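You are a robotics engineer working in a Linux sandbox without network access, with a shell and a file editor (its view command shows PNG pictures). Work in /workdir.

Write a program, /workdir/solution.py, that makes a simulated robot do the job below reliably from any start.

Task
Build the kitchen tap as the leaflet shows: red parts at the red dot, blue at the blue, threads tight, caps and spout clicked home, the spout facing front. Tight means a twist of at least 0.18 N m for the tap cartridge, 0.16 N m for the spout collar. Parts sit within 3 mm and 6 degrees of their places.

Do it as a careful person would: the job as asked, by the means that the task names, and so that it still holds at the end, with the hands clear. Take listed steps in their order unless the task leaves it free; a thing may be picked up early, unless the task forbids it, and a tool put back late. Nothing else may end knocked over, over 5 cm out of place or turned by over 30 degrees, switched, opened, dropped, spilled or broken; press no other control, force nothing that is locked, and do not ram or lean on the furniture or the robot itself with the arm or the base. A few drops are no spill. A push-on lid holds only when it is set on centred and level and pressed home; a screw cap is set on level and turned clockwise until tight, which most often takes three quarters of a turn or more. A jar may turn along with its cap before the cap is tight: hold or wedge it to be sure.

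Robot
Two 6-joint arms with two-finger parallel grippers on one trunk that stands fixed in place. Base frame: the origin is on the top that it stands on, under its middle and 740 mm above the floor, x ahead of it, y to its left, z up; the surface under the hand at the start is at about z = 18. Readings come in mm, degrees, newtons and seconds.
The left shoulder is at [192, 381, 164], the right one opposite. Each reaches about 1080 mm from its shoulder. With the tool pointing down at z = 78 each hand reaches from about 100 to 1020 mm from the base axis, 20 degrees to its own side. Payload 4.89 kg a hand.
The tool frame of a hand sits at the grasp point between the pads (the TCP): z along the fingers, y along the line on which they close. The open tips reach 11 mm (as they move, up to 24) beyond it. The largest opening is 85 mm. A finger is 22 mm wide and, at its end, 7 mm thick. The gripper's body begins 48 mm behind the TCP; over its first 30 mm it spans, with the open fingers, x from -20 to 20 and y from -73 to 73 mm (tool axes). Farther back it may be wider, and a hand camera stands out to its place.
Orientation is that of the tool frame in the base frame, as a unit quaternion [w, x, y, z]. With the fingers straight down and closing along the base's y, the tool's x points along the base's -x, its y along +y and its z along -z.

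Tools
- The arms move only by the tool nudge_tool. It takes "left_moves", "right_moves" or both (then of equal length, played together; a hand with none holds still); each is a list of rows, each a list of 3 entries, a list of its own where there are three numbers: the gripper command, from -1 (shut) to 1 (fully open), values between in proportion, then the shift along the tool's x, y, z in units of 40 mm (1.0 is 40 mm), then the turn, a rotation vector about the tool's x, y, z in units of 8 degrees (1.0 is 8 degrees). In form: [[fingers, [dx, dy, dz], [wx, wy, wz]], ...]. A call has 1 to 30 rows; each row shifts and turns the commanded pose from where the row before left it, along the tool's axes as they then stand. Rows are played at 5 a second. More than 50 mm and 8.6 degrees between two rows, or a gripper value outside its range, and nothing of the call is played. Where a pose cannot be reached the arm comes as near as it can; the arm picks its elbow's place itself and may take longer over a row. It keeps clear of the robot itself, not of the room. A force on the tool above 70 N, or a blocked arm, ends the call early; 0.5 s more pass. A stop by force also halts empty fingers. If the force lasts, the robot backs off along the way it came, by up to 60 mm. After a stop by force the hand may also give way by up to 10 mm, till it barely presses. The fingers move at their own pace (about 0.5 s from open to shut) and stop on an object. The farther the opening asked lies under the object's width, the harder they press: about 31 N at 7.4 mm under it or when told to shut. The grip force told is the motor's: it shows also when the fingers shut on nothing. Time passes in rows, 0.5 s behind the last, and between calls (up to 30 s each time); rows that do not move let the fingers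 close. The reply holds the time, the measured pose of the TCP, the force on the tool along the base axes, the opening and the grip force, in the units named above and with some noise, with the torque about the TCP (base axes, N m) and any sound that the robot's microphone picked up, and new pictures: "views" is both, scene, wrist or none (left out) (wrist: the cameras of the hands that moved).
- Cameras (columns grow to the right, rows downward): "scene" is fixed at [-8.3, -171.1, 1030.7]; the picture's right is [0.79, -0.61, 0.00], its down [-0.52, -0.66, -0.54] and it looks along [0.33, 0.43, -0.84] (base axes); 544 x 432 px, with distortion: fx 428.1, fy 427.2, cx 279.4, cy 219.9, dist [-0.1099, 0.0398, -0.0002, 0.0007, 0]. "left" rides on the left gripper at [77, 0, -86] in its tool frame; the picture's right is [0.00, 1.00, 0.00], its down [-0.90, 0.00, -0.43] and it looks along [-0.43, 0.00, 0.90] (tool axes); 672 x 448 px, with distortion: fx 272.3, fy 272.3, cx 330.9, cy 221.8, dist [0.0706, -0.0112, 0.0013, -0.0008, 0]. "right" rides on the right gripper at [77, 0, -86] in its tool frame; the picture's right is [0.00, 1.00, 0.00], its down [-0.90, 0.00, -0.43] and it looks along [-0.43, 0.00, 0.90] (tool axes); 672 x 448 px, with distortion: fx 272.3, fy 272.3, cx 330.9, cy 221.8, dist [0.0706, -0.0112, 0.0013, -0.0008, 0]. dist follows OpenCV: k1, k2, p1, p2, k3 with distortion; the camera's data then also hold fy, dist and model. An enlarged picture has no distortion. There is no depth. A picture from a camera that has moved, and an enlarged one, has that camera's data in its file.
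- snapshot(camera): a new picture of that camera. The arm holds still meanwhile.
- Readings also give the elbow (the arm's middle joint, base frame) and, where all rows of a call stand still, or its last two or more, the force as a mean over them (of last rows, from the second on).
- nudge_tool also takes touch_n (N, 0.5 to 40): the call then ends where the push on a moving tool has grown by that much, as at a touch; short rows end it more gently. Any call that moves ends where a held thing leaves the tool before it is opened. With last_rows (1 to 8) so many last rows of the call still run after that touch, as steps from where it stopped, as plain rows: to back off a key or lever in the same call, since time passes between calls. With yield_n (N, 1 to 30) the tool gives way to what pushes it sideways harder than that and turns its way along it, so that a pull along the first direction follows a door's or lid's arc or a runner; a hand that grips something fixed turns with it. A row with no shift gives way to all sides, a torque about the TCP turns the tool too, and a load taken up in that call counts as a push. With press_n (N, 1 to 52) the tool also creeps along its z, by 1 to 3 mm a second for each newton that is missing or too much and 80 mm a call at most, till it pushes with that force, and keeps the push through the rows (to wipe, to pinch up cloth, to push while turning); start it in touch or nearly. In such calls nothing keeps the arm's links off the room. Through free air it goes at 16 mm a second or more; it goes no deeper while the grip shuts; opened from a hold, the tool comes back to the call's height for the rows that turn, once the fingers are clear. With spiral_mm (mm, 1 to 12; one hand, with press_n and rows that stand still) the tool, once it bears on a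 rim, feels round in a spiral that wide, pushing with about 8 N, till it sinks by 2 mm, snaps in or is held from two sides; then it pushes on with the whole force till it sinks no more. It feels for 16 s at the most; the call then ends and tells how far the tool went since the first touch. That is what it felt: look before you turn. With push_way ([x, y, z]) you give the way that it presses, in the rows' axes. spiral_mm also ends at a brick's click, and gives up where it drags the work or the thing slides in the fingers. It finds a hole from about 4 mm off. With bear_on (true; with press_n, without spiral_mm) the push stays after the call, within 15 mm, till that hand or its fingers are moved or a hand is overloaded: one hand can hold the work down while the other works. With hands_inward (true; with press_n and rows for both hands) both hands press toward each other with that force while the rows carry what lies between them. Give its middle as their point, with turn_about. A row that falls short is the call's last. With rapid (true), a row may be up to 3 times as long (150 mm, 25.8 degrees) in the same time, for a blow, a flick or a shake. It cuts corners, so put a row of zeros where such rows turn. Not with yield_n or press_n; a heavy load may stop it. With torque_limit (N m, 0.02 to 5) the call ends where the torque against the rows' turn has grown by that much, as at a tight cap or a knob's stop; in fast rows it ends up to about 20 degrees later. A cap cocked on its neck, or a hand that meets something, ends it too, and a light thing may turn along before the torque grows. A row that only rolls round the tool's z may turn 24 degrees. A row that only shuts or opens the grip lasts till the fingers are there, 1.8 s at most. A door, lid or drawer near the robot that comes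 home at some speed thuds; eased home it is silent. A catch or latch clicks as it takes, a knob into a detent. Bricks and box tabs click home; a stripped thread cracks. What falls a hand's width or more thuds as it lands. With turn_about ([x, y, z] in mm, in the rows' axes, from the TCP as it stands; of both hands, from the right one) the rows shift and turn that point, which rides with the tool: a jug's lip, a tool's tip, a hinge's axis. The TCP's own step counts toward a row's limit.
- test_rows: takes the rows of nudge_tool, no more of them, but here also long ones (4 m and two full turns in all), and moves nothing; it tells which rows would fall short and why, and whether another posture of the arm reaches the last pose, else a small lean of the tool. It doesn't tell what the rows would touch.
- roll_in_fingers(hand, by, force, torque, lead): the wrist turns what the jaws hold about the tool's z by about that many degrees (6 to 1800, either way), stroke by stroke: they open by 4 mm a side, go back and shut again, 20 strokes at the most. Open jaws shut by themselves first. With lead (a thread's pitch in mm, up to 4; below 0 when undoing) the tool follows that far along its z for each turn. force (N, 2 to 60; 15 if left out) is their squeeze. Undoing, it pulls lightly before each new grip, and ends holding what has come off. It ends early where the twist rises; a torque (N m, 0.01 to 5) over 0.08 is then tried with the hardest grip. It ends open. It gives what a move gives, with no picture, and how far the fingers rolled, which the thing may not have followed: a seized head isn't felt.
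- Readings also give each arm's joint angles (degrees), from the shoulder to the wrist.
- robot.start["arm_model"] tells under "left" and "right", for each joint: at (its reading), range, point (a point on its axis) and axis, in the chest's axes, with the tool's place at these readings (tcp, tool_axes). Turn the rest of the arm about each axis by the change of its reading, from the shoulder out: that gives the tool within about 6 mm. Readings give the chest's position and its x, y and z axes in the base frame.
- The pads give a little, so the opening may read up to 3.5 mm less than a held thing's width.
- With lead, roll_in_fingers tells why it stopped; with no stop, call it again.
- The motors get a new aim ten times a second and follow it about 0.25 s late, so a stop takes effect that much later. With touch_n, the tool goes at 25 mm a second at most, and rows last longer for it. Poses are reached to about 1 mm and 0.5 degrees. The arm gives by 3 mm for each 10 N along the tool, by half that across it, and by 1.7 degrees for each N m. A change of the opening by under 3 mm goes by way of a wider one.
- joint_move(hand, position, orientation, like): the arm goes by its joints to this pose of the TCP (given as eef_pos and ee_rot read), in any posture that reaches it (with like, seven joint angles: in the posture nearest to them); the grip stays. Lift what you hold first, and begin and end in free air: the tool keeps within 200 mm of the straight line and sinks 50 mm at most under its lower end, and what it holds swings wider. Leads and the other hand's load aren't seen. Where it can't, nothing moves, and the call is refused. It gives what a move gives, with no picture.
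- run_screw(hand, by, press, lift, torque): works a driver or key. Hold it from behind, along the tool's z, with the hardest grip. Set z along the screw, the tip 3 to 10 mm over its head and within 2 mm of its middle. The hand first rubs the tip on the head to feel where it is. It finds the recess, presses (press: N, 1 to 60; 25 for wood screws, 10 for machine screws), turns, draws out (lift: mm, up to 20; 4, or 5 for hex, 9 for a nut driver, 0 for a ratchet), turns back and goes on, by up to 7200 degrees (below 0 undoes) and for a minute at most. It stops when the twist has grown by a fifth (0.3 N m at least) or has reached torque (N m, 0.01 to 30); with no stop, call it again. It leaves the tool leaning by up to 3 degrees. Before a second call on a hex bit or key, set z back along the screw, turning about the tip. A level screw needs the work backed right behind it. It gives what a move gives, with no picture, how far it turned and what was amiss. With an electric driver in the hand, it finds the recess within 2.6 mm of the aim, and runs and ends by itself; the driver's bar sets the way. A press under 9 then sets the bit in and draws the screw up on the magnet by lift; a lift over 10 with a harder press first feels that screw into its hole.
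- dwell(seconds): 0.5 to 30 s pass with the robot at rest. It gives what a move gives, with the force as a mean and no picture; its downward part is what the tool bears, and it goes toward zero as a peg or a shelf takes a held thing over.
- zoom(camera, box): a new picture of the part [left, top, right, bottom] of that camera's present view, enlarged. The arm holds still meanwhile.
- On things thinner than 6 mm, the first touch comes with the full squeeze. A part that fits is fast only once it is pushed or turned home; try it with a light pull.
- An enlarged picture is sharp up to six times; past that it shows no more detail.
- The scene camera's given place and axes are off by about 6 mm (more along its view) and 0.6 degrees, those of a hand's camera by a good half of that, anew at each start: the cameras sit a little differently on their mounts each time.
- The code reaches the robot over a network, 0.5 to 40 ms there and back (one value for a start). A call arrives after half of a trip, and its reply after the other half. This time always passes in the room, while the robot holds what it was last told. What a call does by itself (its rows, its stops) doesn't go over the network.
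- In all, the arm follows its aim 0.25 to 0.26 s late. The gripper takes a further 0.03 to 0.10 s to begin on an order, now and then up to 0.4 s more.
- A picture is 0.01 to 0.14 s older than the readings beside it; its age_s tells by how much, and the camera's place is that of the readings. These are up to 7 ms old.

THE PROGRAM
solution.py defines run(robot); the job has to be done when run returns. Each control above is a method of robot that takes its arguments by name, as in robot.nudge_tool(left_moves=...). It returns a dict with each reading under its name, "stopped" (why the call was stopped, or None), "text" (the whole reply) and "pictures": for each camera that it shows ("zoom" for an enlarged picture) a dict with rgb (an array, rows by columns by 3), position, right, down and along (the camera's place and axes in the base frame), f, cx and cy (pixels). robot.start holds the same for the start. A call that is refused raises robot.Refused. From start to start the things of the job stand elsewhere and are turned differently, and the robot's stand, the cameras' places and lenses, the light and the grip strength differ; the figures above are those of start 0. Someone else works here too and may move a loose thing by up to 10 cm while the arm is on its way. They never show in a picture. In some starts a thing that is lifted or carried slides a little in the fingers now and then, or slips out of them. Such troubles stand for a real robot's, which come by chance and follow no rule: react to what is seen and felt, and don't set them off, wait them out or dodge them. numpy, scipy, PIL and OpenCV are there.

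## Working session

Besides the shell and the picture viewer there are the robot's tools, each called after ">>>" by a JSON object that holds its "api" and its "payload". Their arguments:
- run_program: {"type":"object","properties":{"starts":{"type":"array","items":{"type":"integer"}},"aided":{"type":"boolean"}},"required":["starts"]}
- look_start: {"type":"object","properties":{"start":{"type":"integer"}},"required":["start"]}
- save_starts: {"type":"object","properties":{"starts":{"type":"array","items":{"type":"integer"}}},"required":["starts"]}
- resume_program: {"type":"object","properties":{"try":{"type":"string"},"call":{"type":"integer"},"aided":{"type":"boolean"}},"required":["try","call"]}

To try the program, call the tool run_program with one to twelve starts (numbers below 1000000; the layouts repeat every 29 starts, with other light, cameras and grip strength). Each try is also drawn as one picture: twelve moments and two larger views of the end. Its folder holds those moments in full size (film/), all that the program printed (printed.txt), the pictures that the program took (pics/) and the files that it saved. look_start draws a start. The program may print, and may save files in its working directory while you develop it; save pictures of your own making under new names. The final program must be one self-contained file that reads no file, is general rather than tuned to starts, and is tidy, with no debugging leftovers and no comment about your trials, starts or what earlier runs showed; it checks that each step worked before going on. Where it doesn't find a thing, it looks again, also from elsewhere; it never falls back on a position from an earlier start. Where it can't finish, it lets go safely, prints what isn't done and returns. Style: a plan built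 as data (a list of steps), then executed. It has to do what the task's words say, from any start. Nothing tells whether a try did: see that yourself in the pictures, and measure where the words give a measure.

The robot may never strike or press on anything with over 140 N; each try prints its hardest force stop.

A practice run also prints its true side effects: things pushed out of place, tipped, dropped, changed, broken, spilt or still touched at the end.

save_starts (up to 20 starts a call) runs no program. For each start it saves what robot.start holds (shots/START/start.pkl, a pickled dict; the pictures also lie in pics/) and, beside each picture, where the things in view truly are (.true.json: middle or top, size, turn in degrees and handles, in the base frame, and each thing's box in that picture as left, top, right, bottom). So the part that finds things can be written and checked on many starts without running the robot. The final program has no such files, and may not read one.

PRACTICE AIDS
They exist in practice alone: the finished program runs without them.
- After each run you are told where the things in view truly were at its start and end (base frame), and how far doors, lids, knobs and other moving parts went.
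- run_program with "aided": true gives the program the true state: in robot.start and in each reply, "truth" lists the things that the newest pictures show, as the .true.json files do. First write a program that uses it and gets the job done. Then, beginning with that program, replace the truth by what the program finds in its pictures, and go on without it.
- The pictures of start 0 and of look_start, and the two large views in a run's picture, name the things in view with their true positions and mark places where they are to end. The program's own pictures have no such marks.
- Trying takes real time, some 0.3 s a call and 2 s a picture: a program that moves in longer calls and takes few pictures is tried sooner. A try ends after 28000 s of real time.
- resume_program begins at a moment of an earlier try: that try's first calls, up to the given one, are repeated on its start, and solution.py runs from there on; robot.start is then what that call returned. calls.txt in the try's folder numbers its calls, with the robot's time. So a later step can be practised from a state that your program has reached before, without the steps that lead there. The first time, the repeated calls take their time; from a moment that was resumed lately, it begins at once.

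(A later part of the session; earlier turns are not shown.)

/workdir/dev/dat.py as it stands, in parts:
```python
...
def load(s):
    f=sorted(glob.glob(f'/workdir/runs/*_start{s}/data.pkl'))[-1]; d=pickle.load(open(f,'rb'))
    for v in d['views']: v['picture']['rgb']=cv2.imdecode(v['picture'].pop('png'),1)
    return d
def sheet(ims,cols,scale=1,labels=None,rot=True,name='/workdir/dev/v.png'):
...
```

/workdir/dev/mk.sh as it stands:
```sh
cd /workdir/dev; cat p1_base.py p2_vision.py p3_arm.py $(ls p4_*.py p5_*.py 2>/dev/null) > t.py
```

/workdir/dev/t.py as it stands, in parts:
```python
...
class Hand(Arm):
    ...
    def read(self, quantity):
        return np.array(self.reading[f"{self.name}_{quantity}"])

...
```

```bash
cd /workdir; cat dev/p3_arm.py
```

```text
# ---------------------------------------------------------------------------------------------
# The arms' geometry
# ---------------------------------------------------------------------------------------------

FULL_OPENING, PAD_HALF = 85.0, 11.0
ROOM = 12.0  # the gap to keep while travelling
CAMERA_POLE = [post(55, 0, 1000)]


def tip_reach(opening):
    """How far the finger tips reach beyond the TCP; they swing forward as they close."""
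    return np.sqrt(57.5 ** 2 - (opening / 2 - 5.7) ** 2) - 33.0


@cache
def hand_balls(opening):
    """Balls in the tool frame that cover the fingers closely and the rest with some margin."""
    half, tip = opening / 2, tip_reach(opening)
    section = [(0, 0), (3.5, 0), (7, 0), (0, 5), (11.5, 7), (0, 11), (13.5, 12), (0, 18),
               (13.5, 19), (0, 26), (13.5, 27), (0, 34), (14, 35)]
    balls = [(84, 0, -102, 32), (55, 0, -118, 22)]
    balls += [(0, 0, z, 43) for z in (-118, -145, -175, -205)]
    for side in (-1, 1):
        balls += [(x, side * (half + out), tip - back, 0)
                  for out, back in section for x in np.linspace(-PAD_HALF, PAD_HALF, 5)]
        knuckle, crank = np.array([half + 25, tip - 51]), np.array([60, 1.8 * tip - 108])
        links = [(half + 8, tip - 46), knuckle, (knuckle + crank) / 2, crank,
                 (half / 2 + 10, tip / 2 - 62), (0, -74), (22, -78), (36, -90)]
        balls += [(x, side * y, z, 11.5) for y, z in links for x in (-10, 10)]
        balls += [(side * 14, y, -92, 22) for y in (-16, 16)]
    return np.array(balls, float)


def steps_between(start, goal, stride=13.0):
    change = inverse(start) @ goal
    return max(norm(origin(change)) / stride, norm(turn_vector(change)) / 2.6)


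def straight(start, goal, stride=13.0):
    """Evenly spaced poses on the straight way to the goal."""
    change, count = inverse(start) @ goal, int(np.ceil(steps_between(start, goal, stride) - 1e-6))
    return [start @ shift(*origin(change) * share) @ turn(*turn_vector(change) * share)
            for share in np.linspace(0, 1, count + 1)[1:]]


class Arm:
    """Kinematics of one arm, in the elbow-up posture."""

    def __init__(self, name, start):
        model = start["arm_model"][name]
        points = np.array(model["point"] + [model["tcp"]]) + start["chest position"]
        across = unit(points[1] - points[0])
        flat = points - np.outer((points - points[0]) @ across, across)
        self.name, self.base, self.side = name, points[0], np.sign(model["axis"][0][2])
        self.upper, self.fore = norm(flat[3] - flat[1]), norm(flat[4] - flat[3])
        self.offset = (points[5] - points[0]) @ across
        self.link = abs((points[7] - points[5]) @ model["axis"][5])
        self.hand = np.sqrt(norm(points[7] - points[5]) ** 2 - self.link ** 2)
        self.limits = np.delete(model["range"], 2, axis=0) + [3, -3]

    def plane(self, swing):
        """The directions along the arm's plane and across it, towards the wrist's side."""
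        cos, sin = np.cos(swing), np.sin(swing)
        return np.array([cos, sin, 0]), self.side * np.array([-sin, cos, 0])

    def joints_for(self, tool):
        """The joint angles that give this pose of the tool, or None."""
        x, y, z = tool[:3, :3].T
        wrist = origin(tool) - self.hand * z - self.base
        if norm(wrist[:2]) < self.offset + 5:
            return None
        swing = np.radians(heading(wrist)) - self.side * np.arcsin(self.offset / norm(wrist[:2]))
        ahead, across = self.plane(swing)
        lean = np.arctan2(z @ ahead, z[2]) % (2 * np.pi) - np.pi / 2
        link = np.sin(lean) * ahead + np.cos(lean) * UP
        out, high = (wrist - self.link * link) @ np.array([ahead, UP]).T
        cos = (out ** 2 + high ** 2 - self.upper ** 2 - self.fore ** 2) / (2 * self.upper * self.fore)
        if not -1 < cos < 0.97 or abs(z @ across) > 0.9:
            return None
        elbow = np.arccos(cos)
        shoulder = np.arctan2(out, high) - np.arctan2(self.fore * np.sin(elbow),
                                                      self.upper + self.fore * cos)
        joints = np.degrees([self.side * swing, shoulder, elbow,
                             shoulder + elbow + np.pi / 2 - lean, np.arccos(z @ across),
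                             self.side * np.arctan2(y @ link, -x @ link)])
        joints[0] = wrapped(joints[0])
        return joints if np.all((joints > self.limits[:, 0]) & (joints < self.limits[:, 1])) else None

    def links(self, joints):
        """The tool's pose, the places of elbow and wrist joints, and the shoulder's axis."""
        q = np.radians(joints)
        ahead, across = self.plane(self.side * q[0])
        lean = q[1] + q[2] + np.pi / 2 - q[3]
        upper, fore, link, down = (np.sin(a) * ahead + np.cos(a) * UP
                                   for a in (q[1], q[1] + q[2], lean, lean + np.pi / 2))
        chain = self.base + np.cumsum([self.upper * upper, self.fore * fore, self.offset * across,
                                       self.link * link], axis=0)
        z = np.sin(q[4]) * down + np.cos(q[4]) * across
        axes = np.column_stack([-link, np.cross(link, z), z])
        return pose_of(chain[3] + self.hand * z, axes) @ turn(z=self.side * joints[5]), chain, across

    def trunk(self, joints):
        """Solids for the arm's foot, shoulder and upper arm."""
        _, chain, across = self.links(joints)
        side = self.offset * across
        return [post(78, 0, 25, *self.base[:2]), post(64, 0, self.base[2] + 70, *self.base[:2]),
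                rod(self.base, self.base + 1.55 * side, 66),
                rod(self.base + side, chain[0] + side, 56)]

    def gap(self, tool, load, obstacles):
        """How clear the arm and its load (balls in the tool frame) are; -inf if out of reach."""
        joints = self.joints_for(tool)
        if joints is None:
            return -np.inf
        load = carry_balls(tool, load)
        load_gap = obstacles.gap(load)
        if load_gap < -5:
            return load_gap
        chain = self.links(joints)[1]
        if Obstacles(self.trunk(joints)).gap(np.vstack([load, [*chain[2], 82]])) < 15:
            return -np.inf
        forearm = np.vstack([np.linspace(a, b, 6) for a, b in zip(chain, chain[1:])])
        return min(load_gap, obstacles.gap(as_balls(forearm, 60)))

    def swing(self, start, goal):
        """Closely spaced poses along the way on which all joints turn evenly."""
        ends = self.joints_for(start), self.joints_for(goal)
        if ends[0] is None or ends[1] is None:
            return straight(start, goal)
        rough = [self.links(joints)[0] for joints in np.linspace(*ends, 9)]
        count = int(np.ceil(8.3 * max(map(steps_between, rough, rough[1:]))))
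        return [self.links(joints)[0] for joints in np.linspace(*ends, count + 1)[1:]]

    def route(self, start, goal, load, obstacles):
        """The lowest way to the goal that keeps clear, as one pose for each row."""
        room = min(ROOM, self.gap(goal, load, obstacles) - 1)
        room_at_start = min(room, self.gap(start, load, obstacles) - 1)
        top = max(start[2, 3], goal[2, 3])
        for height in [-np.inf, *(top + np.array([0, 25, 50, 80, 120, 170, 230, 300]))]:
            first, last = (shift(z=max(0, height - end[2, 3])) @ end for end in (start, goal))
            legs = [straight(start, first), self.swing(first, last), straight(last, goal)]
            if all(self.gap(pose, load, obstacles) >= needed
                   for leg, needed in zip(legs, (room_at_start, room, room)) for pose in leg):
                return [pose for leg in legs for pose in leg[::-3][::-1] + leg[-1:]] + [goal]
        raise Trouble("there is no clear way for the arm")


# ---------------------------------------------------------------------------------------------
# Moving, gripping and looking with one hand
# ---------------------------------------------------------------------------------------------

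MOST_ROWS, ROW_SHIFT, ROW_TURN = 30, 40.0, 8.0
CAMERA_DOWN = pose_of(axes=np.array([[0.0, 1, 0], [1, 0, 0], [0, 0, -1]]))


class Hand(Arm):
    """An arm of the robot, with its gripper and its camera."""

    def __init__(self, name, robot):
        super().__init__(name, robot.start)
        self.robot, self.reading = robot, robot.start
        self.lens = robot.start["pictures"][name]
        axes = np.column_stack([self.lens[axis] for axis in ("right", "down", "along")])
        camera = pose_of(self.lens["position"], Rotation.from_matrix(axes).as_matrix())
        self.mount, self.calibrated = inverse(self.pose) @ camera, False
        self.asked_opening = FULL_OPENING

    def read(self, quantity):
        return np.array(self.reading[f"{self.name}_{quantity}"])

    @property
    def pose(self):
        axes = Rotation.from_quat(np.roll(self.read("ee_rot"), -1)).as_matrix()
        return pose_of(self.read("eef_pos"), axes)

    @property
    def width(self):
        return float(self.read("width"))

    @property
    def joints(self):
        return np.delete(self.read("joint angles"), 2)

    def ask(self, tool, **arguments):
        try:
            return getattr(self.robot, tool)(**arguments)
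        except self.robot.Refused as refusal:
            raise Trouble(f"the robot refused: {refusal}") from refusal

    def moves(self, start, poses):
        steps = [inverse(before) @ after for before, after in zip([start] + poses, poses)]
        fingers = float(np.clip(2 * self.asked_opening / FULL_OPENING - 1, -1, 1))
        rows = np.round([[origin(s) / ROW_SHIFT, turn_vector(s) / ROW_TURN] for s in steps], 6)
        return {f"{self.name}_moves": [[fingers, *row] for row in rows.tolist()]}

    def play(self, poses, **options):
        """Goes through the poses, one in each row, and tells why it stopped early, if it did."""
        start = self.pose
        for first in range(0, len(poses), MOST_ROWS):
            batch = poses[first:first + MOST_ROWS]
            self.reading = self.ask("nudge_tool", **self.moves(start, batch), **options)
            if self.reading["stopped"]:
                break
            start = batch[-1]
        return self.reading["stopped"]

    def follow(self, poses, **options):
        stopped = self.play(poses, **options)
        if stopped or steps_between(self.pose, poses[-1], stride=4) > 1:
            raise Trouble(stopped or "the arm did not get there")

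    def slide(self, goal, stride=12, **options):
        """Moves in a straight line, by stride in each row."""
        self.follow(straight(self.pose, goal, stride) + [goal], **options)

    def set_opening(self, opening):
        self.asked_opening = opening
        self.play([self.pose])

    def aimed_at(self, target, distance, pitch, yaw):
        """The pose of the tool that points the camera at the target; pitch 0 is straight down."""
        camera = shift(*target) @ turn(z=yaw) @ turn(y=-pitch) @ shift(z=distance) @ CAMERA_DOWN
        return camera @ inverse(self.mount)

    def frame_for(self, points):
        """The box of the camera's present view that takes in these points."""
        local = carry(inverse(self.pose @ self.mount), points)
        rays = local[:, :2] / np.maximum(local[:, 2:], 1)
        spread = np.minimum((rays ** 2).sum(1, keepdims=True), 2.5)
        rays *= 1 + self.lens["dist"][0] * spread + self.lens["dist"][1] * spread ** 2
        pixels = rays * self.lens["f"] + [self.lens["cx"], self.lens["cy"]]
        whole = np.array(self.lens["rgb"].shape[1::-1])
        size = whole * np.clip((np.ptp(pixels, axis=0) / whole).max(), 1 / 6, 1)
        corner = np.clip((pixels.min(0) + pixels.max(0) - size) / 2, 0, whole - size)
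        return [int(edge) for edge in (*corner, *(corner + size))]

    def look(self, points):
        picture = self.ask("zoom", camera=self.name, box=self.frame_for(points))["pictures"]["zoom"]
        return View(picture, self.pose, self.mount, self.width)
```

```bash
cd /workdir/dev; for f in dat.py ev.py ev2.py ev3.py collect.py exhead.py; do echo "#### $f"; cat $f; done
```

```text
#### dat.py
import pickle,glob,cv2,numpy as np
def load(s):
    f=sorted(glob.glob(f'/workdir/runs/*_start{s}/data.pkl'))[-1]; d=pickle.load(open(f,'rb'))
    for v in d['views']: v['picture']['rgb']=cv2.imdecode(v['picture'].pop('png'),1)
    return d
def sheet(ims,cols,scale=1,labels=None,rot=True,name='/workdir/dev/v.png'):
    ims=[cv2.resize(np.ascontiguousarray(i[::-1,::-1] if rot else i),None,fx=scale,fy=scale,interpolation=cv2.INTER_AREA if scale<1 else cv2.INTER_CUBIC) for i in ims]
    h=max(i.shape[0] for i in ims);w=max(i.shape[1] for i in ims)
    o=np.zeros((h*((len(ims)+cols-1)//cols),w*cols,3),np.uint8)
    for k,i in enumerate(ims):
        if i.ndim==2: i=np.dstack([i]*3)
        if labels:
            for c,t in(((0,0,0),3),((255,255,0),1)): cv2.putText(i,str(labels[k]),(3,13),0,.42,c,t,cv2.LINE_AA)
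        o[k//cols*h:k//cols*h+i.shape[0],k%cols*w:k%cols*w+i.shape[1]]=i
    cv2.imwrite(name,o[...,::-1])
#### ev.py
import sys; sys.path.insert(0,'/workdir/dev')
from t import *
from dat import *
import time,pickle
np.set_printoptions(precision=2,suppress=True,linewidth=200)
def fingers(w):
    h,tip=w/2,tip_reach(w)
    return [b for s in(-1,1) for b in(box((-11,11),(s*h,s*(h+7)),(tip-10,tip)),box((-11,11),(s*h,s*(h+14)),(tip-38,tip-7)),box((-20,20),(s*(h-2),s*(h+36)),(-70,tip-36)))]
def mkview(v,mount=None): return View(v['picture'],v['tool'],v['mount'] if mount is None else mount,fingers(min(85,v['w'])))
def calibrate(d):
    V=[v for v in d['views'] if v['tag'] in('find','cal')]
    m0=V[0]['mount']; tap0=spot_tap(mkview(V[0])); mount,tap=m0,tap0; S=[]; sc=[]
    for v in V:
        view=mkview(v,mount)
        for shape,place in LANDMARKS:
            m=fit([view],shape,tap@shift(*place),(3,3,5,0,0,0),placed(tap,DECK+SIDE_PORTS+MIDDLE_PORT[:1]),axes=along(view.eye,carry(tap,place))[:3,:3]); sc.append(m.score)
            if m.score>.7: S.append((view,place,view.project(origin(m.pose))))
        mount,tap,miss=solve_mount(S,m0,tap0)
    return mount,tap,miss,np.array(sc),m0
def draw(view,rgb,shape,pose,bl=None,crop=True,size=300):
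    sk=view.sketch(shape,pose,bl,detail=20); px=view.project(carry(pose,sk.edges)); c=view.project(carry(pose,shape.middle)); r=1.25*shape.radius*view.focal/((carry(pose,shape.middle)-view.eye)@view.camera[:3,2])
    k=size/(2*r); M=np.array([[k,0,size/2-k*c[0]],[0,k,size/2-k*c[1]]]); im=cv2.warpAffine(rgb,M,(size,size),flags=cv2.INTER_CUBIC)
    for p in px*k+M[:,2]: cv2.circle(im,tuple((p*16).astype(int)),12,(0,255,255),-1,cv2.LINE_AA,4)
    return im
if __name__=='__main__':
    C={}
    for s in [1,2,3,5,6,7,8,10,11,13,20,23,26,28]:
        d=load(s); t0=time.time(); mount,tap,miss,sc,m0=calibrate(d); e=inverse(m0)@mount; C[s]=mount,tap
        print(s,origin(tap),round(heading(tap[:3,0]),2),origin(e),turn_vector(e),miss.max().round(2),len(miss),sc[2::3],round(time.time()-t0,1))
    pickle.dump(C,open('/workdir/dev/calib.pkl','wb'))
#### ev2.py
from ev import *
C=pickle.load(open('calib.pkl','rb'))
class St:
    def __init__(s,tap): s.tap=tap; s.blockers=placed(tap,FIXTURES)+CAMERA_POLE+[post(78,0,25,60,420),post(64,0,230,60,420)]; s.O=Obstacles(placed(tap,UPRIGHTS)+s.blockers[-3:]); s.S=Obstacles(placed(tap,SUPPORTS)); s.floors=[0,18,26,35]
    def may_rest(s,places,floor):
        l=carry(inverse(s.tap),places); k=(abs(l[:,1])<440)&(l[:,0]>-380)&(l[:,0]<160)
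        return k&(abs(s.S.distances(places*[1,1,0]+(floor+1)*UP).min(0)-1)<.9)&(s.O.distances(places).min(0)>5)
UPR=[np.eye(4)]
SH={'washer':(washer_shape(),UPR,2),'rcart':(cartridge_shape('red'),UPR+[turn(z=a)@turn(y=t) for a in range(0,360,12) for t in(100,77)],1),'shroud':(shroud_shape(),UPR,2),'handle':(handle_shape(),[turn(z=a) for a in range(0,90,10)],2),'rcap':(cap_shape('red'),UPR,1),'bcap':(cap_shape('blue'),UPR,1),'collar':(collar_shape(),UPR,1)}
SH['bcart']=(cartridge_shape('blue'),*SH['rcart'][1:])
NM=dict(washer='washer',rcart='cartr',bcart='cartr',shroud='shroud',handle='handle',rcap='cap',bcap='cap',collar='collar')
if __name__=='__main__':
  R={}
  for s in map(int,sys.argv[1:]):
    d=load(s); mount,tap=C[s]; st=St(tap); V=[mkview(v,mount) for v in d['views'] if v['tag']=='survey']; t0=time.time(); o=''
    for n,(shape,rests,cnt) in SH.items():
        ms=search(V,shape,rests,st,cnt+3); o+=f' {n}:'; R[s,n]=ms; fa=0
        for m in ms:
            c=carry(m.pose,shape.middle); th=min((t for t in d['truth'] if NM[n] in t['name']),key=lambda t:norm(c-t['centre'])); e=norm(c-th['centre'])
            if e<5: o+=' %.2f'%m.score+(f'(e{e:.1f})' if e>1.5 else '')+(f"(t{tilt_of(m.pose):.0f}/{th['tilt']})" if abs(tilt_of(m.pose)-th['tilt'])>4 else '')
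            else: fa=max(fa,m.score)
        o+=' x%.2f'%fa
    print(s,round(time.time()-t0),o)
  pickle.dump({k:[tuple(m) for m in v] for k,v in R.items()},open(f'/tmp/sv{sys.argv[1]}.pkl','wb'))
#### ev3.py
from ev2 import *
R={**pickle.load(open('/tmp/sv1.pkl','rb')),**pickle.load(open('/tmp/sv7.pkl','rb'))}
def cases(starts=(1,2,3,5,6,7,11,23,26,28)):
    for s in starts:
        d=load(s); mount,tap=C[s]; st=St(tap); G={}
        for v in d['views']:
            if v['tag']=='part': G.setdefault(tuple(v['thing']['centre']),[]).append(v)
        for c,vs in G.items():
            th=vs[0]['thing']; o=[(sc,n,p) for n in SH if NM[n] in th['name'] for sc,p in R[s,n] if norm(carry(p,SH[n][0].middle)-c)<8]
            if o: _,n,p=max(o,key=lambda a:a[0]); yield s,n,p,th,vs,mount,st
if __name__=='__main__':
  ims={};out={}
  for s,n,p,th,vs,mount,st in cases():
    V=[mkview(v,mount) for v in vs]; sh=SH[n][0]; fl=35 if n=='washer' else 0 if 'cart' in n else 26
    m=fit(V,sh,p,(2,2,.4,10,10,6),st.blockers,floor=fl,rounds=20); m1=fit(V[-1:],sh,p,(2,2,0,10,10,6),st.blockers,floor=fl,rounds=20)
    e=carry(m.pose,sh.middle)-th['centre']
    out.setdefault(NM[n],[]).append((m.score,*e,tilt_of(m.pose)-th['tilt'],m1.score,mismatch(sh,m.pose,m1.pose)))
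    if th['tilt']>2 or abs(tilt_of(m.pose)-th['tilt'])>4: print(s,n,len(V),th['tilt'],np.array(out[NM[n]][-1]))
    ims.setdefault(NM[n],[]).append((th['tilt'],[draw(a,b['picture']['rgb'],sh,m.pose,size=400) for a,b in zip(V,vs)]))
  for n,a in out.items(): a=np.array(a); print(n,len(a),np.median(a,0),'sd',a.std(0),'min',a[:,0].min().round(2))
  sheet([i for n in ims for i in max(ims[n],key=lambda a:(len(a[1]),a[0]))[1]],4)
#### collect.py
import sys; sys.path.insert(0,'/workdir/dev')
import t; from t import *
import pickle,time
class V:
    def __init__(s,picture,tool,mount,w): s.d=dict(picture=picture,tool=tool,mount=mount,w=w)
t.View=V
def run(robot):
    L,R=Hand('left',robot),Hand('right',robot)
    views=[];truth={}
    z0=robot.zoom
    def note(r):
        for th in r.get('truth',[]) if isinstance(r.get('truth'),list) else r.get('truth',{}).get('things',[]):
            truth[(th['name'],tuple(th.get('centre',th.get('top',[]))))]=th
    a0=L.ask
    def ask(tool,**k):
        r=a0(tool,**k); note(r); return r
    L.ask=ask
    def look(tag,pts,**kw):
        v=L.look(pts).d; v['picture']['png']=cv2.imencode('.png',v['picture'].pop('rgb'))[1]; v.update(tag=tag,joints=L.joints,**kw); views.append(v)
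    def go(H,goal,O): H.follow(H.route(H.pose,goal,hand_balls(85),O))
    O=Obstacles([box((-2000,2000),(-2000,2000),(0,270))]+CAMERA_POLE)
    go(R,shift(380,-430,420)@DOWN,O)
    go(L,L.aimed_at((380,320,26),580,10,0),O)
    p=L.pose; L.reading=robot.dwell(seconds=.5); print('settle',origin(inverse(p)@L.pose).round(2),turn_vector(inverse(p)@L.pose).round(2))
    look('find',[(x,y,56) for x in(150,520) for y in(-60,700)])
    w=[k[1] for k in truth if k[0]=='tap spout']; tap=shift(348,w[0][1]+251)
    O=Obstacles(placed(tap,FIXTURES)+CAMERA_POLE+placed(tap@shift(*SPOUT_HOLDER)@turn(z=-40),spout_shape().solids))
    try:
        for d,pi,ya in [(240,0,0),(260,30,75),(250,45,35),(250,45,-35),(260,30,-75)]:
            g=L.aimed_at(carry(tap,(-30,0,56)),d,pi,ya)
            gap=L.gap(g,hand_balls(85),O)
            if gap<15: print('no cal view',d,pi,ya,gap); continue
            go(L,g,O); look('cal',carry(tap,[(-65,112,56),(-65,-112,56),(-15,112,56),(-15,-112,56),(25,0,110)]))
        for side in (-1,1):
            go(L,L.aimed_at(carry(tap,(30,side*190,26)),545,12,0),O)
            for xs in ((-120,170),(-360,-70)):
                look('survey',carry(tap,[(x,side*y,26) for x in xs for y in(-40,420)]))
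        rng=np.random.default_rng(int(robot.start['left_eef_pos'][2]*10)); reach=[]
        while len(reach)<70:
            az=rng.uniform(-100,100); tl=rng.choice([rng.uniform(0,30),rng.uniform(0,80)]); a=rng.uniform(0,6.283)
            g=shift(60,420)@turn(z=az)@shift(rng.uniform(100,380),0,rng.choice([rng.uniform(10,150),rng.uniform(10,400)]))@turn(tl*np.cos(a),tl*np.sin(a))@turn(z=rng.uniform(0,360))@DOWN
            q=L.joints_for(g)
            if q is None: continue
            ch=L.links(q)[1]; m=Obstacles(L.trunk(q)).gap(np.vstack([carry_balls(g,hand_balls(85)),[[*ch[2],97],[*ch[3],135]]]),60)
            if not -25<m<35: continue
            way=L.swing(L.pose,g); k=int(np.ceil(len(way)/12)); way=way[::-k][::-1]
            reach.append((g,len(way),robot.test_rows(**L.moves(L.pose,way))['text']))
        pickle.dump(reach,open('reach2.pkl','wb'))
        parts=[th for k,th in truth.items() if k[0].split()[-1] in('washer','cartridge','shroud','handle','cap','collar','spout')]
        parts.sort(key=lambda th:-th['centre'][1])
        O=Obstacles(placed(tap,FIXTURES)+CAMERA_POLE+placed(tap@shift(*SPOUT_HOLDER)@turn(z=-40),spout_shape().solids)+[post(20,0,th['foot_top_z'][1],*th['centre'][:2]) for th in parts if 'spout' not in th['name'][-5:]])
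        rng=np.random.default_rng(int(robot.start['left_eef_pos'][2]*10))
        for th in parts:
            c=np.array(th['centre']); sp=th['name']=='tap spout'
            if not sp and th['tilt']<3 and rng.random()<.55: continue
            r=130 if sp else 45 if 'cart' in th['name'] else 35
            pts=c+r*np.vstack([np.eye(3),-np.eye(3)])
            out=heading(c-L.base)
            if sp: opts=[[L.aimed_at(c,330,45,y) for y in(-110,-130,-90,40,20)],[L.aimed_at(c+[0,0,50],300,10,y) for y in(-60,-40,0)]]
            else:
                opts=[[L.aimed_at(c,230,p,y) for p in(0,-10,10) for y in(0,out/2,out)],
                      [shift(*c)@turn(z=y)@turn(y=b)@DOWN@shift(z=-80) for b in(0,10,20,30,40) for y in(0,out/2,out,out-15)]]
            for o in opts:
                g=next((g for g in o if L.gap(g,hand_balls(85),O)>14),None)
                if g is None: print('no view',th['name'],c); continue
                try: go(L,g,O)
                except Trouble as e: print('trouble',e,th['name'],c); continue
                look('part',pts,thing=th)
    finally:
        pickle.dump(dict(views=views,truth=list(truth.values()),tap=tap),open('data.pkl','wb'))
        print(len(views),'views',len(parts),'parts',L.reading['clock'])
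#### exhead.py
import numpy as np, pickle
from scipy.spatial.transform import Rotation as Rot
from PIL import Image
def RR(q): return Rot.from_quat([q[1],q[2],q[3],q[0]]).as_matrix()
DOWN=np.diag([-1.,1,-1])
def rz(a): return Rot.from_euler('z',a,degrees=True).as_matrix()
def ry(a): return Rot.from_euler('y',a,degrees=True).as_matrix()
def rx(a): return Rot.from_euler('x',a,degrees=True).as_matrix()
class X:
    def __init__(s,robot): s.robot=robot; s.r=robot.start; s.g={'left':1,'right':1}; s.K={c:p for c,p in robot.start['pictures'].items()}
    def brief(s,h,tag=''):
        r=s.r; print(tag,r['clock'],r[h+'_eef_pos'],r[h+'_ee_rot'],'F',r[h+'_ft_force'],'T',r[h+'_wrist_torque'],'w',r[h+'_width'],r[h+'_grip_force'],r[h+'_joint angles'],r['stopped'],[l for l in r['text'].split('\n') if not l.startswith(('left_','right_','chest','clock'))])
    def goto(s,h,p,R,g=None,step=40,hold=1,**kw):
        if g is not None: s.g[h]=g
        g=s.g[h]; p=np.array(p,float)
        r=s.r; p0=np.array(r[h+'_eef_pos']); R0=RR(r[h+'_ee_rot'])
        rv=Rot.from_matrix(R0.T@R).as_rotvec(degrees=True)
        n=int(max(1,np.ceil(np.linalg.norm(p-p0)/step),np.ceil(np.linalg.norm(rv)/8)))
        rows=[];Rc=R0
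        for i in range(n):
            rows.append([g,list(Rc.T@(np.array(p)-p0)/n/40),list(rv/n/8)])
            Rc=Rc@Rot.from_rotvec(rv/n,degrees=True).as_matrix()
        rows+=[[g,[0,0,0],[0,0,0]]]*hold
        for i in range(0,len(rows),30):
            s.r=s.robot.nudge_tool(**{h+'_moves':rows[i:i+30]},**kw)
            if s.r['stopped']: break
        s.brief(h,str(p))
    def snap(s,name,cam):
        r=s.robot.snapshot(camera=cam); Image.fromarray(r['pictures'][cam]['rgb']).save(name+'.png'); return r
    def zoom(s,name,cam,box):
        r=s.robot.zoom(camera=cam,box=box)
        Image.fromarray(r['pictures']['zoom']['rgb']).save(name+'.png'); pickle.dump(r['pictures']['zoom'],open(name+'.pkl','wb')); return r
    def zoomat(s,name,h,P,half):
        R=RR(s.r[h+'_ee_rot']); c=np.array(s.r[h+'_eef_pos'])+R@[77,0,-86]
        v=R.T@(np.array(P)-c); d=v@[-.428,0,.904]; u=331+272*v[1]/d; w=222+272*(v@[-.904,0,-.428])/d; k=272*half/d
        return s.zoom(name,h,[int(max(0,u-1.5*k)),int(max(0,w-k)),int(min(672,u+1.5*k)),int(min(448,w+k))])
    def look(s,h,P,dist,pitch,yaw=0):
        "camera axis at P; pitch 0 is straight down"
        R=rz(yaw)@ry(25.3-pitch)@DOWN
        al=R@[-.428,0,.904]; c=np.array(P)-dist*al
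        s.goto(h,c-R@[77,0,-86],R,hold=2)
    def jm(s,h,p,R,settle=True):
        a=Rot.from_matrix(R).as_quat()
        s.r=s.robot.joint_move(hand=h,position=[float(v) for v in p],orientation=[a[3],a[0],a[1],a[2]],like=s.r[h+'_joint angles']); s.cmd=(np.array(p,float),R)
        if settle: s.r=s.robot.dwell(seconds=.5)
    def jlook(s,h,P,dist,pitch,yaw):
        R=rz(yaw)@ry(25.3-pitch)@DOWN
        s.jm(h,np.array(P)-dist*(R@[-.428,0,.904])-R@[77,0,-86],R)
    views=[]
    def zz(s,h,tag,P,half):
        r=s.zoomat('z',h,P,half); v=dict(r['pictures']['zoom']); v.update(tag=tag,cmd=s.cmd,p=s.r[h+'_eef_pos'],q=s.r[h+'_ee_rot'],h=h,r={k:w for k,w in s.r.items() if k not in('pictures','text')}); s.views.append(v)
        pickle.dump(s.views,open('views.pkl','wb'))
    def n(s,h,rows,tag='',**kw):
        s.r=s.robot.nudge_tool(**{h+'_moves':rows},**kw); s.brief(h,tag)
    def grip(s,h,w):
        s.g[h]=w/42.5-1; s.n(h,[[s.g[h],[0,0,0],[0,0,0]]],f'grip{w}')
```

View /workdir/start0/pics/000_scene.png

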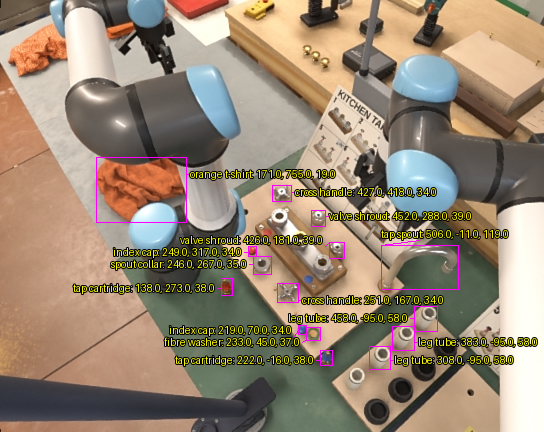

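```bash
cd /workdir/dev; cat tab.py; python3 - <<'E'
import json,glob
f=sorted(glob.glob('/workdir/shots/0/pics/*.true.json'))
print(f)
print(open(f[-1]).read()[:1500])
E
```

```text
import json,pickle,glob
for s in range(0,31):
    d=pickle.load(open(f'shots/{s}/start.pkl','rb'))
    th={}
    for c in ['scene','left','right']:
        for t in json.load(open(f'shots/{s}/pics/000_{c}.true.json'))['things']:
            th[(t['name'],tuple(t.get('centre',t.get('top',[]))))]=t
    print('==',s,'L',[int(v) for v in d['left_eef_pos']],'R',[int(v) for v in d['right_eef_pos']],'sh',d['arm_model']['left']['point'][0],d['arm_model']['right']['point'][0],'cam',d['pictures']['scene']['position'].astype(int))
    o={}
    for (n,c),t in sorted(th.items()):
        if n in('leg tube',):continue
        o.setdefault(n,[]).append(','.join(str(int(v)) for v in c)+(f" t{t.get('tilt')}" if t.get('tilt') else '')+(f" y{int(t['yaw'])}" if n=='tap spout' or (t.get('tilt') or 0)>5 else ''))
    print('  '+' | '.join(n.split()[-1][:5]+' '+'; '.join(v) for n,v in o.items()))
['/workdir/shots/0/pics/000_left.true.json', '/workdir/shots/0/pics/000_right.true.json', '/workdir/shots/0/pics/000_scene.true.json']
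{"time_s": 0.0, "things": [{"name": "fibre washer", "centre": [233.0, 435.0, 37.0], "size": [32.0, 30.0, 3.0], "yaw": -90.0, "tilt": 0, "foot_top_z": [35.0, 38.0]}, {"name": "valve shroud", "centre": [452.0, 288.0, 39.0], "size": [39.0, 37.0, 26.0], "yaw": 159.0, "tilt": 0, "foot_top_z": [26.0, 53.0], "box": [311, 210, 325, 226]}, {"name": "cross handle", "centre": [427.0, 418.0, 34.0], "size": [58.0, 58.0, 16.0], "yaw": 19.0, "tilt": 0, "foot_top_z": [26.0, 42.0], "box": [272, 185, 291, 201]}, {"name": "fibre washer", "centre": [233.0, 45.0, 37.0], "size": [32.0, 30.0, 3.0], "yaw": -90.0, "tilt": 0, "foot_top_z": [35.0, 38.0], "box": [306, 327, 320, 340]}, {"name": "valve shroud", "centre": [426.0, 181.0, 39.0], "size": [39.0, 37.0, 26.0], "yaw": -15.0, "tilt": 0, "foot_top_z": [26.0, 53.0], "box": [329, 242, 344, 258]}, {"name": "cross handle", "centre": [251.0, 167.0, 34.0], "size": [58.0, 58.0, 16.0], "yaw": 88.0, "tilt": 0, "foot_top_z": [26.0, 42.0], "box": [277, 283, 298, 302]}, {"name": "tap cartridge", "centre": [138.0, 273.0, 38.0], "size": [30.0, 30.0, 76.0], "yaw": 28.0, "tilt": 0, "foot_top_z": [0.0, 76.0], "box": [221, 278, 232, 295]}, {"name": "index cap", "centre": [249.0, 317.0, 34.0], "size": [21.0, 21.0, 17.0], "yaw": 86.0, "tilt": 0, "foot_top_z": [26.0, 43.0], "box": [248, 246, 256, 256]}, {"name": "tap cartridge", "centre": [222.0, -16.0, 38.0], "size": [30.0, 30.0, 76.0], "yaw": 97.0, "tilt": 0, "foot_top_z": [0.0, 76.0], "box": [320, 350, 332, 365]}, {
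```

```bash
cd /workdir; cat solution.py | head -60; ls runs/010_start0 runs/009_start0; cat runs/010_start0/calls.txt | head -50
```

```text
import sys; sys.path.insert(0,'/workdir/dev')
import t; from t import *
def run(robot):
    L,R=Hand('left',robot),Hand('right',robot)
    def go(H,goal,O):
        w=H.route(H.pose,goal,hand_balls(85),O); tx=robot.test_rows(**H.moves(H.pose,w[:30]))['text']
        H.play(w); e=inverse(goal)@H.pose
        print(len(w),(origin(H.pose)-origin(goal)).round(1),turn_vector(e).round(1),H.joints,tx[:150],[l for l in H.reading['text'].split('\n') if not l.startswith(('left_','right_','chest','clock'))])
    O=Obstacles([box((-2000,2000),(-2000,2000),(0,270))]+CAMERA_POLE)
    go(R,shift(380,-430,420)@DOWN,O)
    go(L,L.aimed_at((380,320,26),580,10,0),O)
    tap=shift(348,440 if robot.start['left_eef_pos'][1]>800 else 190)
    O=Obstacles(placed(tap,FIXTURES))
    go(L,L.aimed_at(carry(tap,(-30,0,56)),240,0,0),O)
    go(L,L.aimed_at(carry(tap,(-30,0,56)),240,0,0),O)
    def err(tag,g): print(tag,(origin(L.pose)-origin(g)).round(1),turn_vector(inverse(g)@L.pose).round(2))
    def jm(g):
        q=np.roll(Rotation.from_matrix(g[:3,:3]).as_quat(),1); c=L.reading['clock']
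        L.reading=robot.joint_move(hand='left',position=origin(g).tolist(),orientation=q.tolist(),like=L.read('joint angles').tolist()); err(f"jm {L.reading['clock']-c:.1f}",g)
        L.reading=robot.dwell(seconds=.5); err('dw',g)
    g=shift(350,300,330)@DOWN; jm(g)
    for k in range(3):
        g=g@shift(z=20); L.play(straight(g@shift(z=-20),g,5)); err('mv',g)
        L.play([L.pose]*2); err('still',g)
    jm(g)
runs/009_start0:
calls.txt
film
film.png
pics
printed.txt
solution.py
views.pkl
z.pkl
z.png

runs/010_start0:
calls.txt
film
film.png
pics
printed.txt
solution.py
views.pkl
z.pkl
z.png
1 2.4 s joint_move
2 4.5 s joint_move
3 5.6 s nudge_tool
4 6.7 s joint_move
5 7.5 s joint_move
6 8.6 s dwell
7 9.9 s nudge_tool
8 11.7 s nudge_tool
9 11.7 s zoom
10 13.6 s joint_move
11 14.7 s dwell
12 16.1 s nudge_tool
13 17.7 s nudge_tool
14 19.0 s nudge_tool
15 20.1 s nudge_tool
16 20.1 s zoom
17 20.3 s snapshot
18 21.1 s joint_move
19 23.1 s joint_move
20 24.7 s nudge_tool
21 25.8 s joint_move
22 26.7 s joint_move
23 27.7 s dwell
24 28.6 s nudge_tool
25 30.3 s nudge_tool
26 30.3 s zoom
27 32.0 s joint_move
28 33.0 s dwell
29 35.5 s nudge_tool
30 37.0 s nudge_tool
31 103.2 s roll_in_fingers
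32 143.2 s roll_in_fingers
33 143.9 s nudge_tool
34 145.0 s nudge_tool
35 145.0 s zoom
36 145.2 s snapshot
37 146.0 s joint_move
38 148.8 s joint_move
39 149.7 s nudge_tool
40 150.7 s joint_move
41 151.7 s joint_move
42 152.7 s dwell
43 154.1 s nudge_tool
44 155.8 s nudge_tool
45 155.8 s zoom
46 157.0 s joint_move
47 158.0 s dwell
48 165.7 s nudge_tool
49 168.2 s nudge_tool
50 169.5 s nudge_tool
```

```bash
cd /workdir; python3 - <<'E'
import json,pickle,glob
import numpy as np
L={}
for s in range(0,40):
    th={}
    for c in ['scene','left','right']:
        for t in json.load(open(f'shots/{s}/pics/000_{c}.true.json'))['things']:
            if 'centre' in t: th[(t['name'],tuple(t['centre']))]=t
    fs=glob.glob(f'runs/*_start{s}/data.pkl')
    for f in fs:
        for t in pickle.load(open(f,'rb'))['truth']:
            if 'centre' in t: th[(t['name'],tuple(t['centre']))]=t
    l=L.setdefault(s%29,[])
    for (n,c),t in th.items():
        if not any(u['name']==n and np.linalg.norm(np.subtract(u['centre'],c))<15 for u in l): l.append(t)
pickle.dump(L,open('dev/layouts.pkl','wb'))
names=set()
for s,l in L.items():
    sp=[t for t in l if t['name']=='tap spout']; w=[t for t in l if 'washer' in t['name']]
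    off=None
    if sp: off=round(sp[0]['centre'][1]+11,-1)
    o={}
    for t in l:
        names.add(t['name'])
        k=t['name'].split()[-1]
        if k in('cartridge','shroud','handle','cap','collar'): o.setdefault(k[:4],[]).append('%d,%d'%tuple(t['centre'][:2])+(f" t{t['tilt']}y{int(t['yaw'])}" if t['tilt']>2 else ''))
    print(s,off,' | '.join(k+' '+'; '.join(v) for k,v in sorted(o.items())))
print(names)
E
```

```text
0 0.0 cap 249,317; 219,70 | cart 138,273; 222,-16 | coll 246,267 | hand 427,418; 251,167 | shro 452,288; 426,181
1 200.0 cap 262,489; 242,284 | cart 123,642 t100y-87; 393,159 | coll 452,378 | hand 430,635; 222,362 | shro 433,301; 443,544
2 200.0 cap 315,638; 254,319 | cart 201,758 t100y-166; 174,174 | coll 443,469 | hand 458,594; 257,396 | shro 240,479; 372,291
3 0.0 cap 261,407; 238,91 | cart 136,262; 202,-25 | coll 448,315 | hand 458,435; 228,220 t6y-82 | shro 371,414; 378,60
4 200.0 cap 256,577; 230,346 | cart 165,618; 135,262 | coll 243,430 | hand 458,635; 444,551 | shro 363,634; 447,351
5 0.0 cap 256,336; 236,124 t20y91 | cart 371,499; 162,218 | coll 447,120 | hand 458,435; 340,60 | shro 300,422; 424,327
6 0.0 cap 253,469; 264,110 | cart 174,345; 136,176 | coll 270,332 | hand 387,430; 233,195 | shro 451,244; 323,52
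7 -50.0 cap 237,326 t20y63; 258,22 | cart 342,461; 291,-90 | coll 244,261 | hand 434,343; 229,159 | shro 295,382; 361,14
8 200.0 cap 230,593; 278,279 | cart 183,684; 182,337 | coll 439,416 | hand 445,627; 238,530 | shro 244,409 t10y-115; 457,338
9 0.0 cap 285,400; 233,80 | cart 177,88; 136,221 | coll 451,331 | hand 458,435; 221,184 | shro 438,88; 448,194
10 200.0 cap 250,545; 326,248 | cart 241,762 t100y170; 155,210 | coll 246,485 | hand 446,641 t18y-83; 233,395 | shro 461,395; 454,329
11 0.0 cap 249,400; 234,187 t24y-72 | cart 270,561 t100y-176; 156,222 | coll 251,267 | hand 377,424; 385,55 | shro 472,332; 433,224
12 0.0 cap 341,398; 231,140 | cart 391,513; 135,83 | coll 452,214 | hand 418,420; 236,219 | shro 428,338; 250,315
13 200.0 cap 241,583; 229,302 t22y-55 | cart 208,698; 176,521 | coll 242,496 | hand 444,582; 218,387 | shro 449,482; 443,352
14 0.0 cap 265,389; 219,79 | cart 399,509; 176,-63 | coll 452,152 | hand 212,298; 241,170 | shro 435,399; 255,16
15 200.0 cap 244,602; 234,362 | cart 110,697 | coll 361,254 | hand 459,594; 233,434 | shro 376,620; 448,513
16 -50.0 cap 259,347; 229,129 | cart 139,211; 83,57 | coll 459,244 | hand 443,98; 225,209 | shro 389,354; 297,21
17 200.0 cap 240,587; 237,303 t23y97 | cart 300,707; 330,164 | coll 445,314 | hand 432,497; 228,420 | shro 418,635; 280,248
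18 -50.0 cap 224,355; 244,75 | cart 408,450; 139,143 | coll 436,360 | hand 442,252; 232,197 | shro 436,72; 397,7
19 0.0 cap 250,92 | cart 355,562 t100y-177; 106,178 | coll 254,308 | hand 411,410; 233,168 t4y170 | shro 425,320; 427,166
20 -50.0 cap 247,307; 237,30 | cart 322,468; 362,-95 t79y173 | coll 369,379 | hand 431,151; 237,128 | shro 439,267; 438,75
21 0.0 cap 271,99 | cart 365,514; 178,117 | coll 337,55 | hand 453,394; 248,205 | shro 454,232; 443,140
22 0.0 cap 239,462; 254,140 | cart 450,560 t100y-165; 270,-43 | coll 252,397 | hand 444,361; 231,246 | shro 457,164; 446,240
23 0.0 cap 269,386; 257,93 | cart 301,562 t100y160; 348,-15 | coll 242,306 | hand 459,404; 220,191 t21y99 | shro 368,395; 449,224
24 200.0 cap 241,588; 232,324 t21y54 | cart 161,693 | coll 230,504 | hand 394,623; 259,423 | shro 434,458; 448,391
25 0.0 cap 252,279; 250,89 | cart 166,115 | coll 445,176 | hand 459,378; 256,185 t5y-103 | shro 315,438; 309,81
26 0.0 cap 244,294; 291,83 | cart 176,282; 323,-50 t77y141 | coll 463,150 | hand 403,444; 233,195 | shro 445,351; 373,55
27 0.0 cap 234,334; 236,141 | cart 329,503; 138,236 | coll 312,422 | hand 422,427; 311,55 | shro 435,350; 450,181
28 200.0 cap 255,568; 245,360 | cart 156,692; 334,143 t73y58 | coll 390,261 | hand 458,635; 223,457 | shro 364,638; 442,358
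{'glue gun switch', 'index cap', 'cabinet knob', 'spout collar', 'tap spout', 'battery charger plug', 'orange t-shirt', 'tap leaflet', 'tap cartridge', 'cross handle', 'cabinet bottom', 'battery pack', 'valve shroud', 'leg tube', 'leg leaflet', 'glue gun', 'leg socket', 'battery charger cord', 'fibre washer'}
```

```bash
cd /workdir/dev; sh mk.sh; cat > /tmp/a.py <<'E'
from ev2 import *
ims=[];lab=[]
for s in (1,2,3,5,6,7,11,23,26,28):
    d=load(s)
    for v in d['views']:
        if v['tag']=='part' and v['thing']['name']=='tap spout':
            ims.append(v['picture']['rgb']); lab.append(f"{s} {v['thing']['centre']} {v['thing']['yaw']} {v['thing']['tilt']}")
print(lab)
sheet(ims[:6],2,1,lab)
E
OMP_NUM_THREADS=1 python3 - < /tmp/a.py
```

```text
['1 [506.0, 189.0, 119.0] 50.0 2', '1 [506.0, 189.0, 119.0] 50.0 2', '2 [506.0, 189.0, 119.0] 50.0 2', '2 [506.0, 189.0, 119.0] 50.0 2', '3 [506.0, -11.0, 119.0] 50.0 2', '3 [506.0, -11.0, 119.0] 50.0 2', '5 [506.0, -11.0, 119.0] 50.0 2', '5 [506.0, -11.0, 119.0] 50.0 2', '6 [506.0, -11.0, 119.0] 50.0 2', '6 [506.0, -11.0, 119.0] 50.0 2', '7 [506.0, -61.0, 119.0] 50.0 2', '7 [506.0, -61.0, 119.0] 50.0 2', '11 [506.0, -11.0, 119.0] 50.0 2', '11 [506.0, -11.0, 119.0] 50.0 2', '23 [506.0, -11.0, 119.0] 50.0 2', '23 [506.0, -11.0, 119.0] 50.0 2', '26 [506.0, -11.0, 119.0] 50.0 2', '26 [506.0, -11.0, 119.0] 50.0 2', '28 [506.0, 189.0, 119.0] 50.0 2', '28 [506.0, 189.0, 119.0] 50.0 2']
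```

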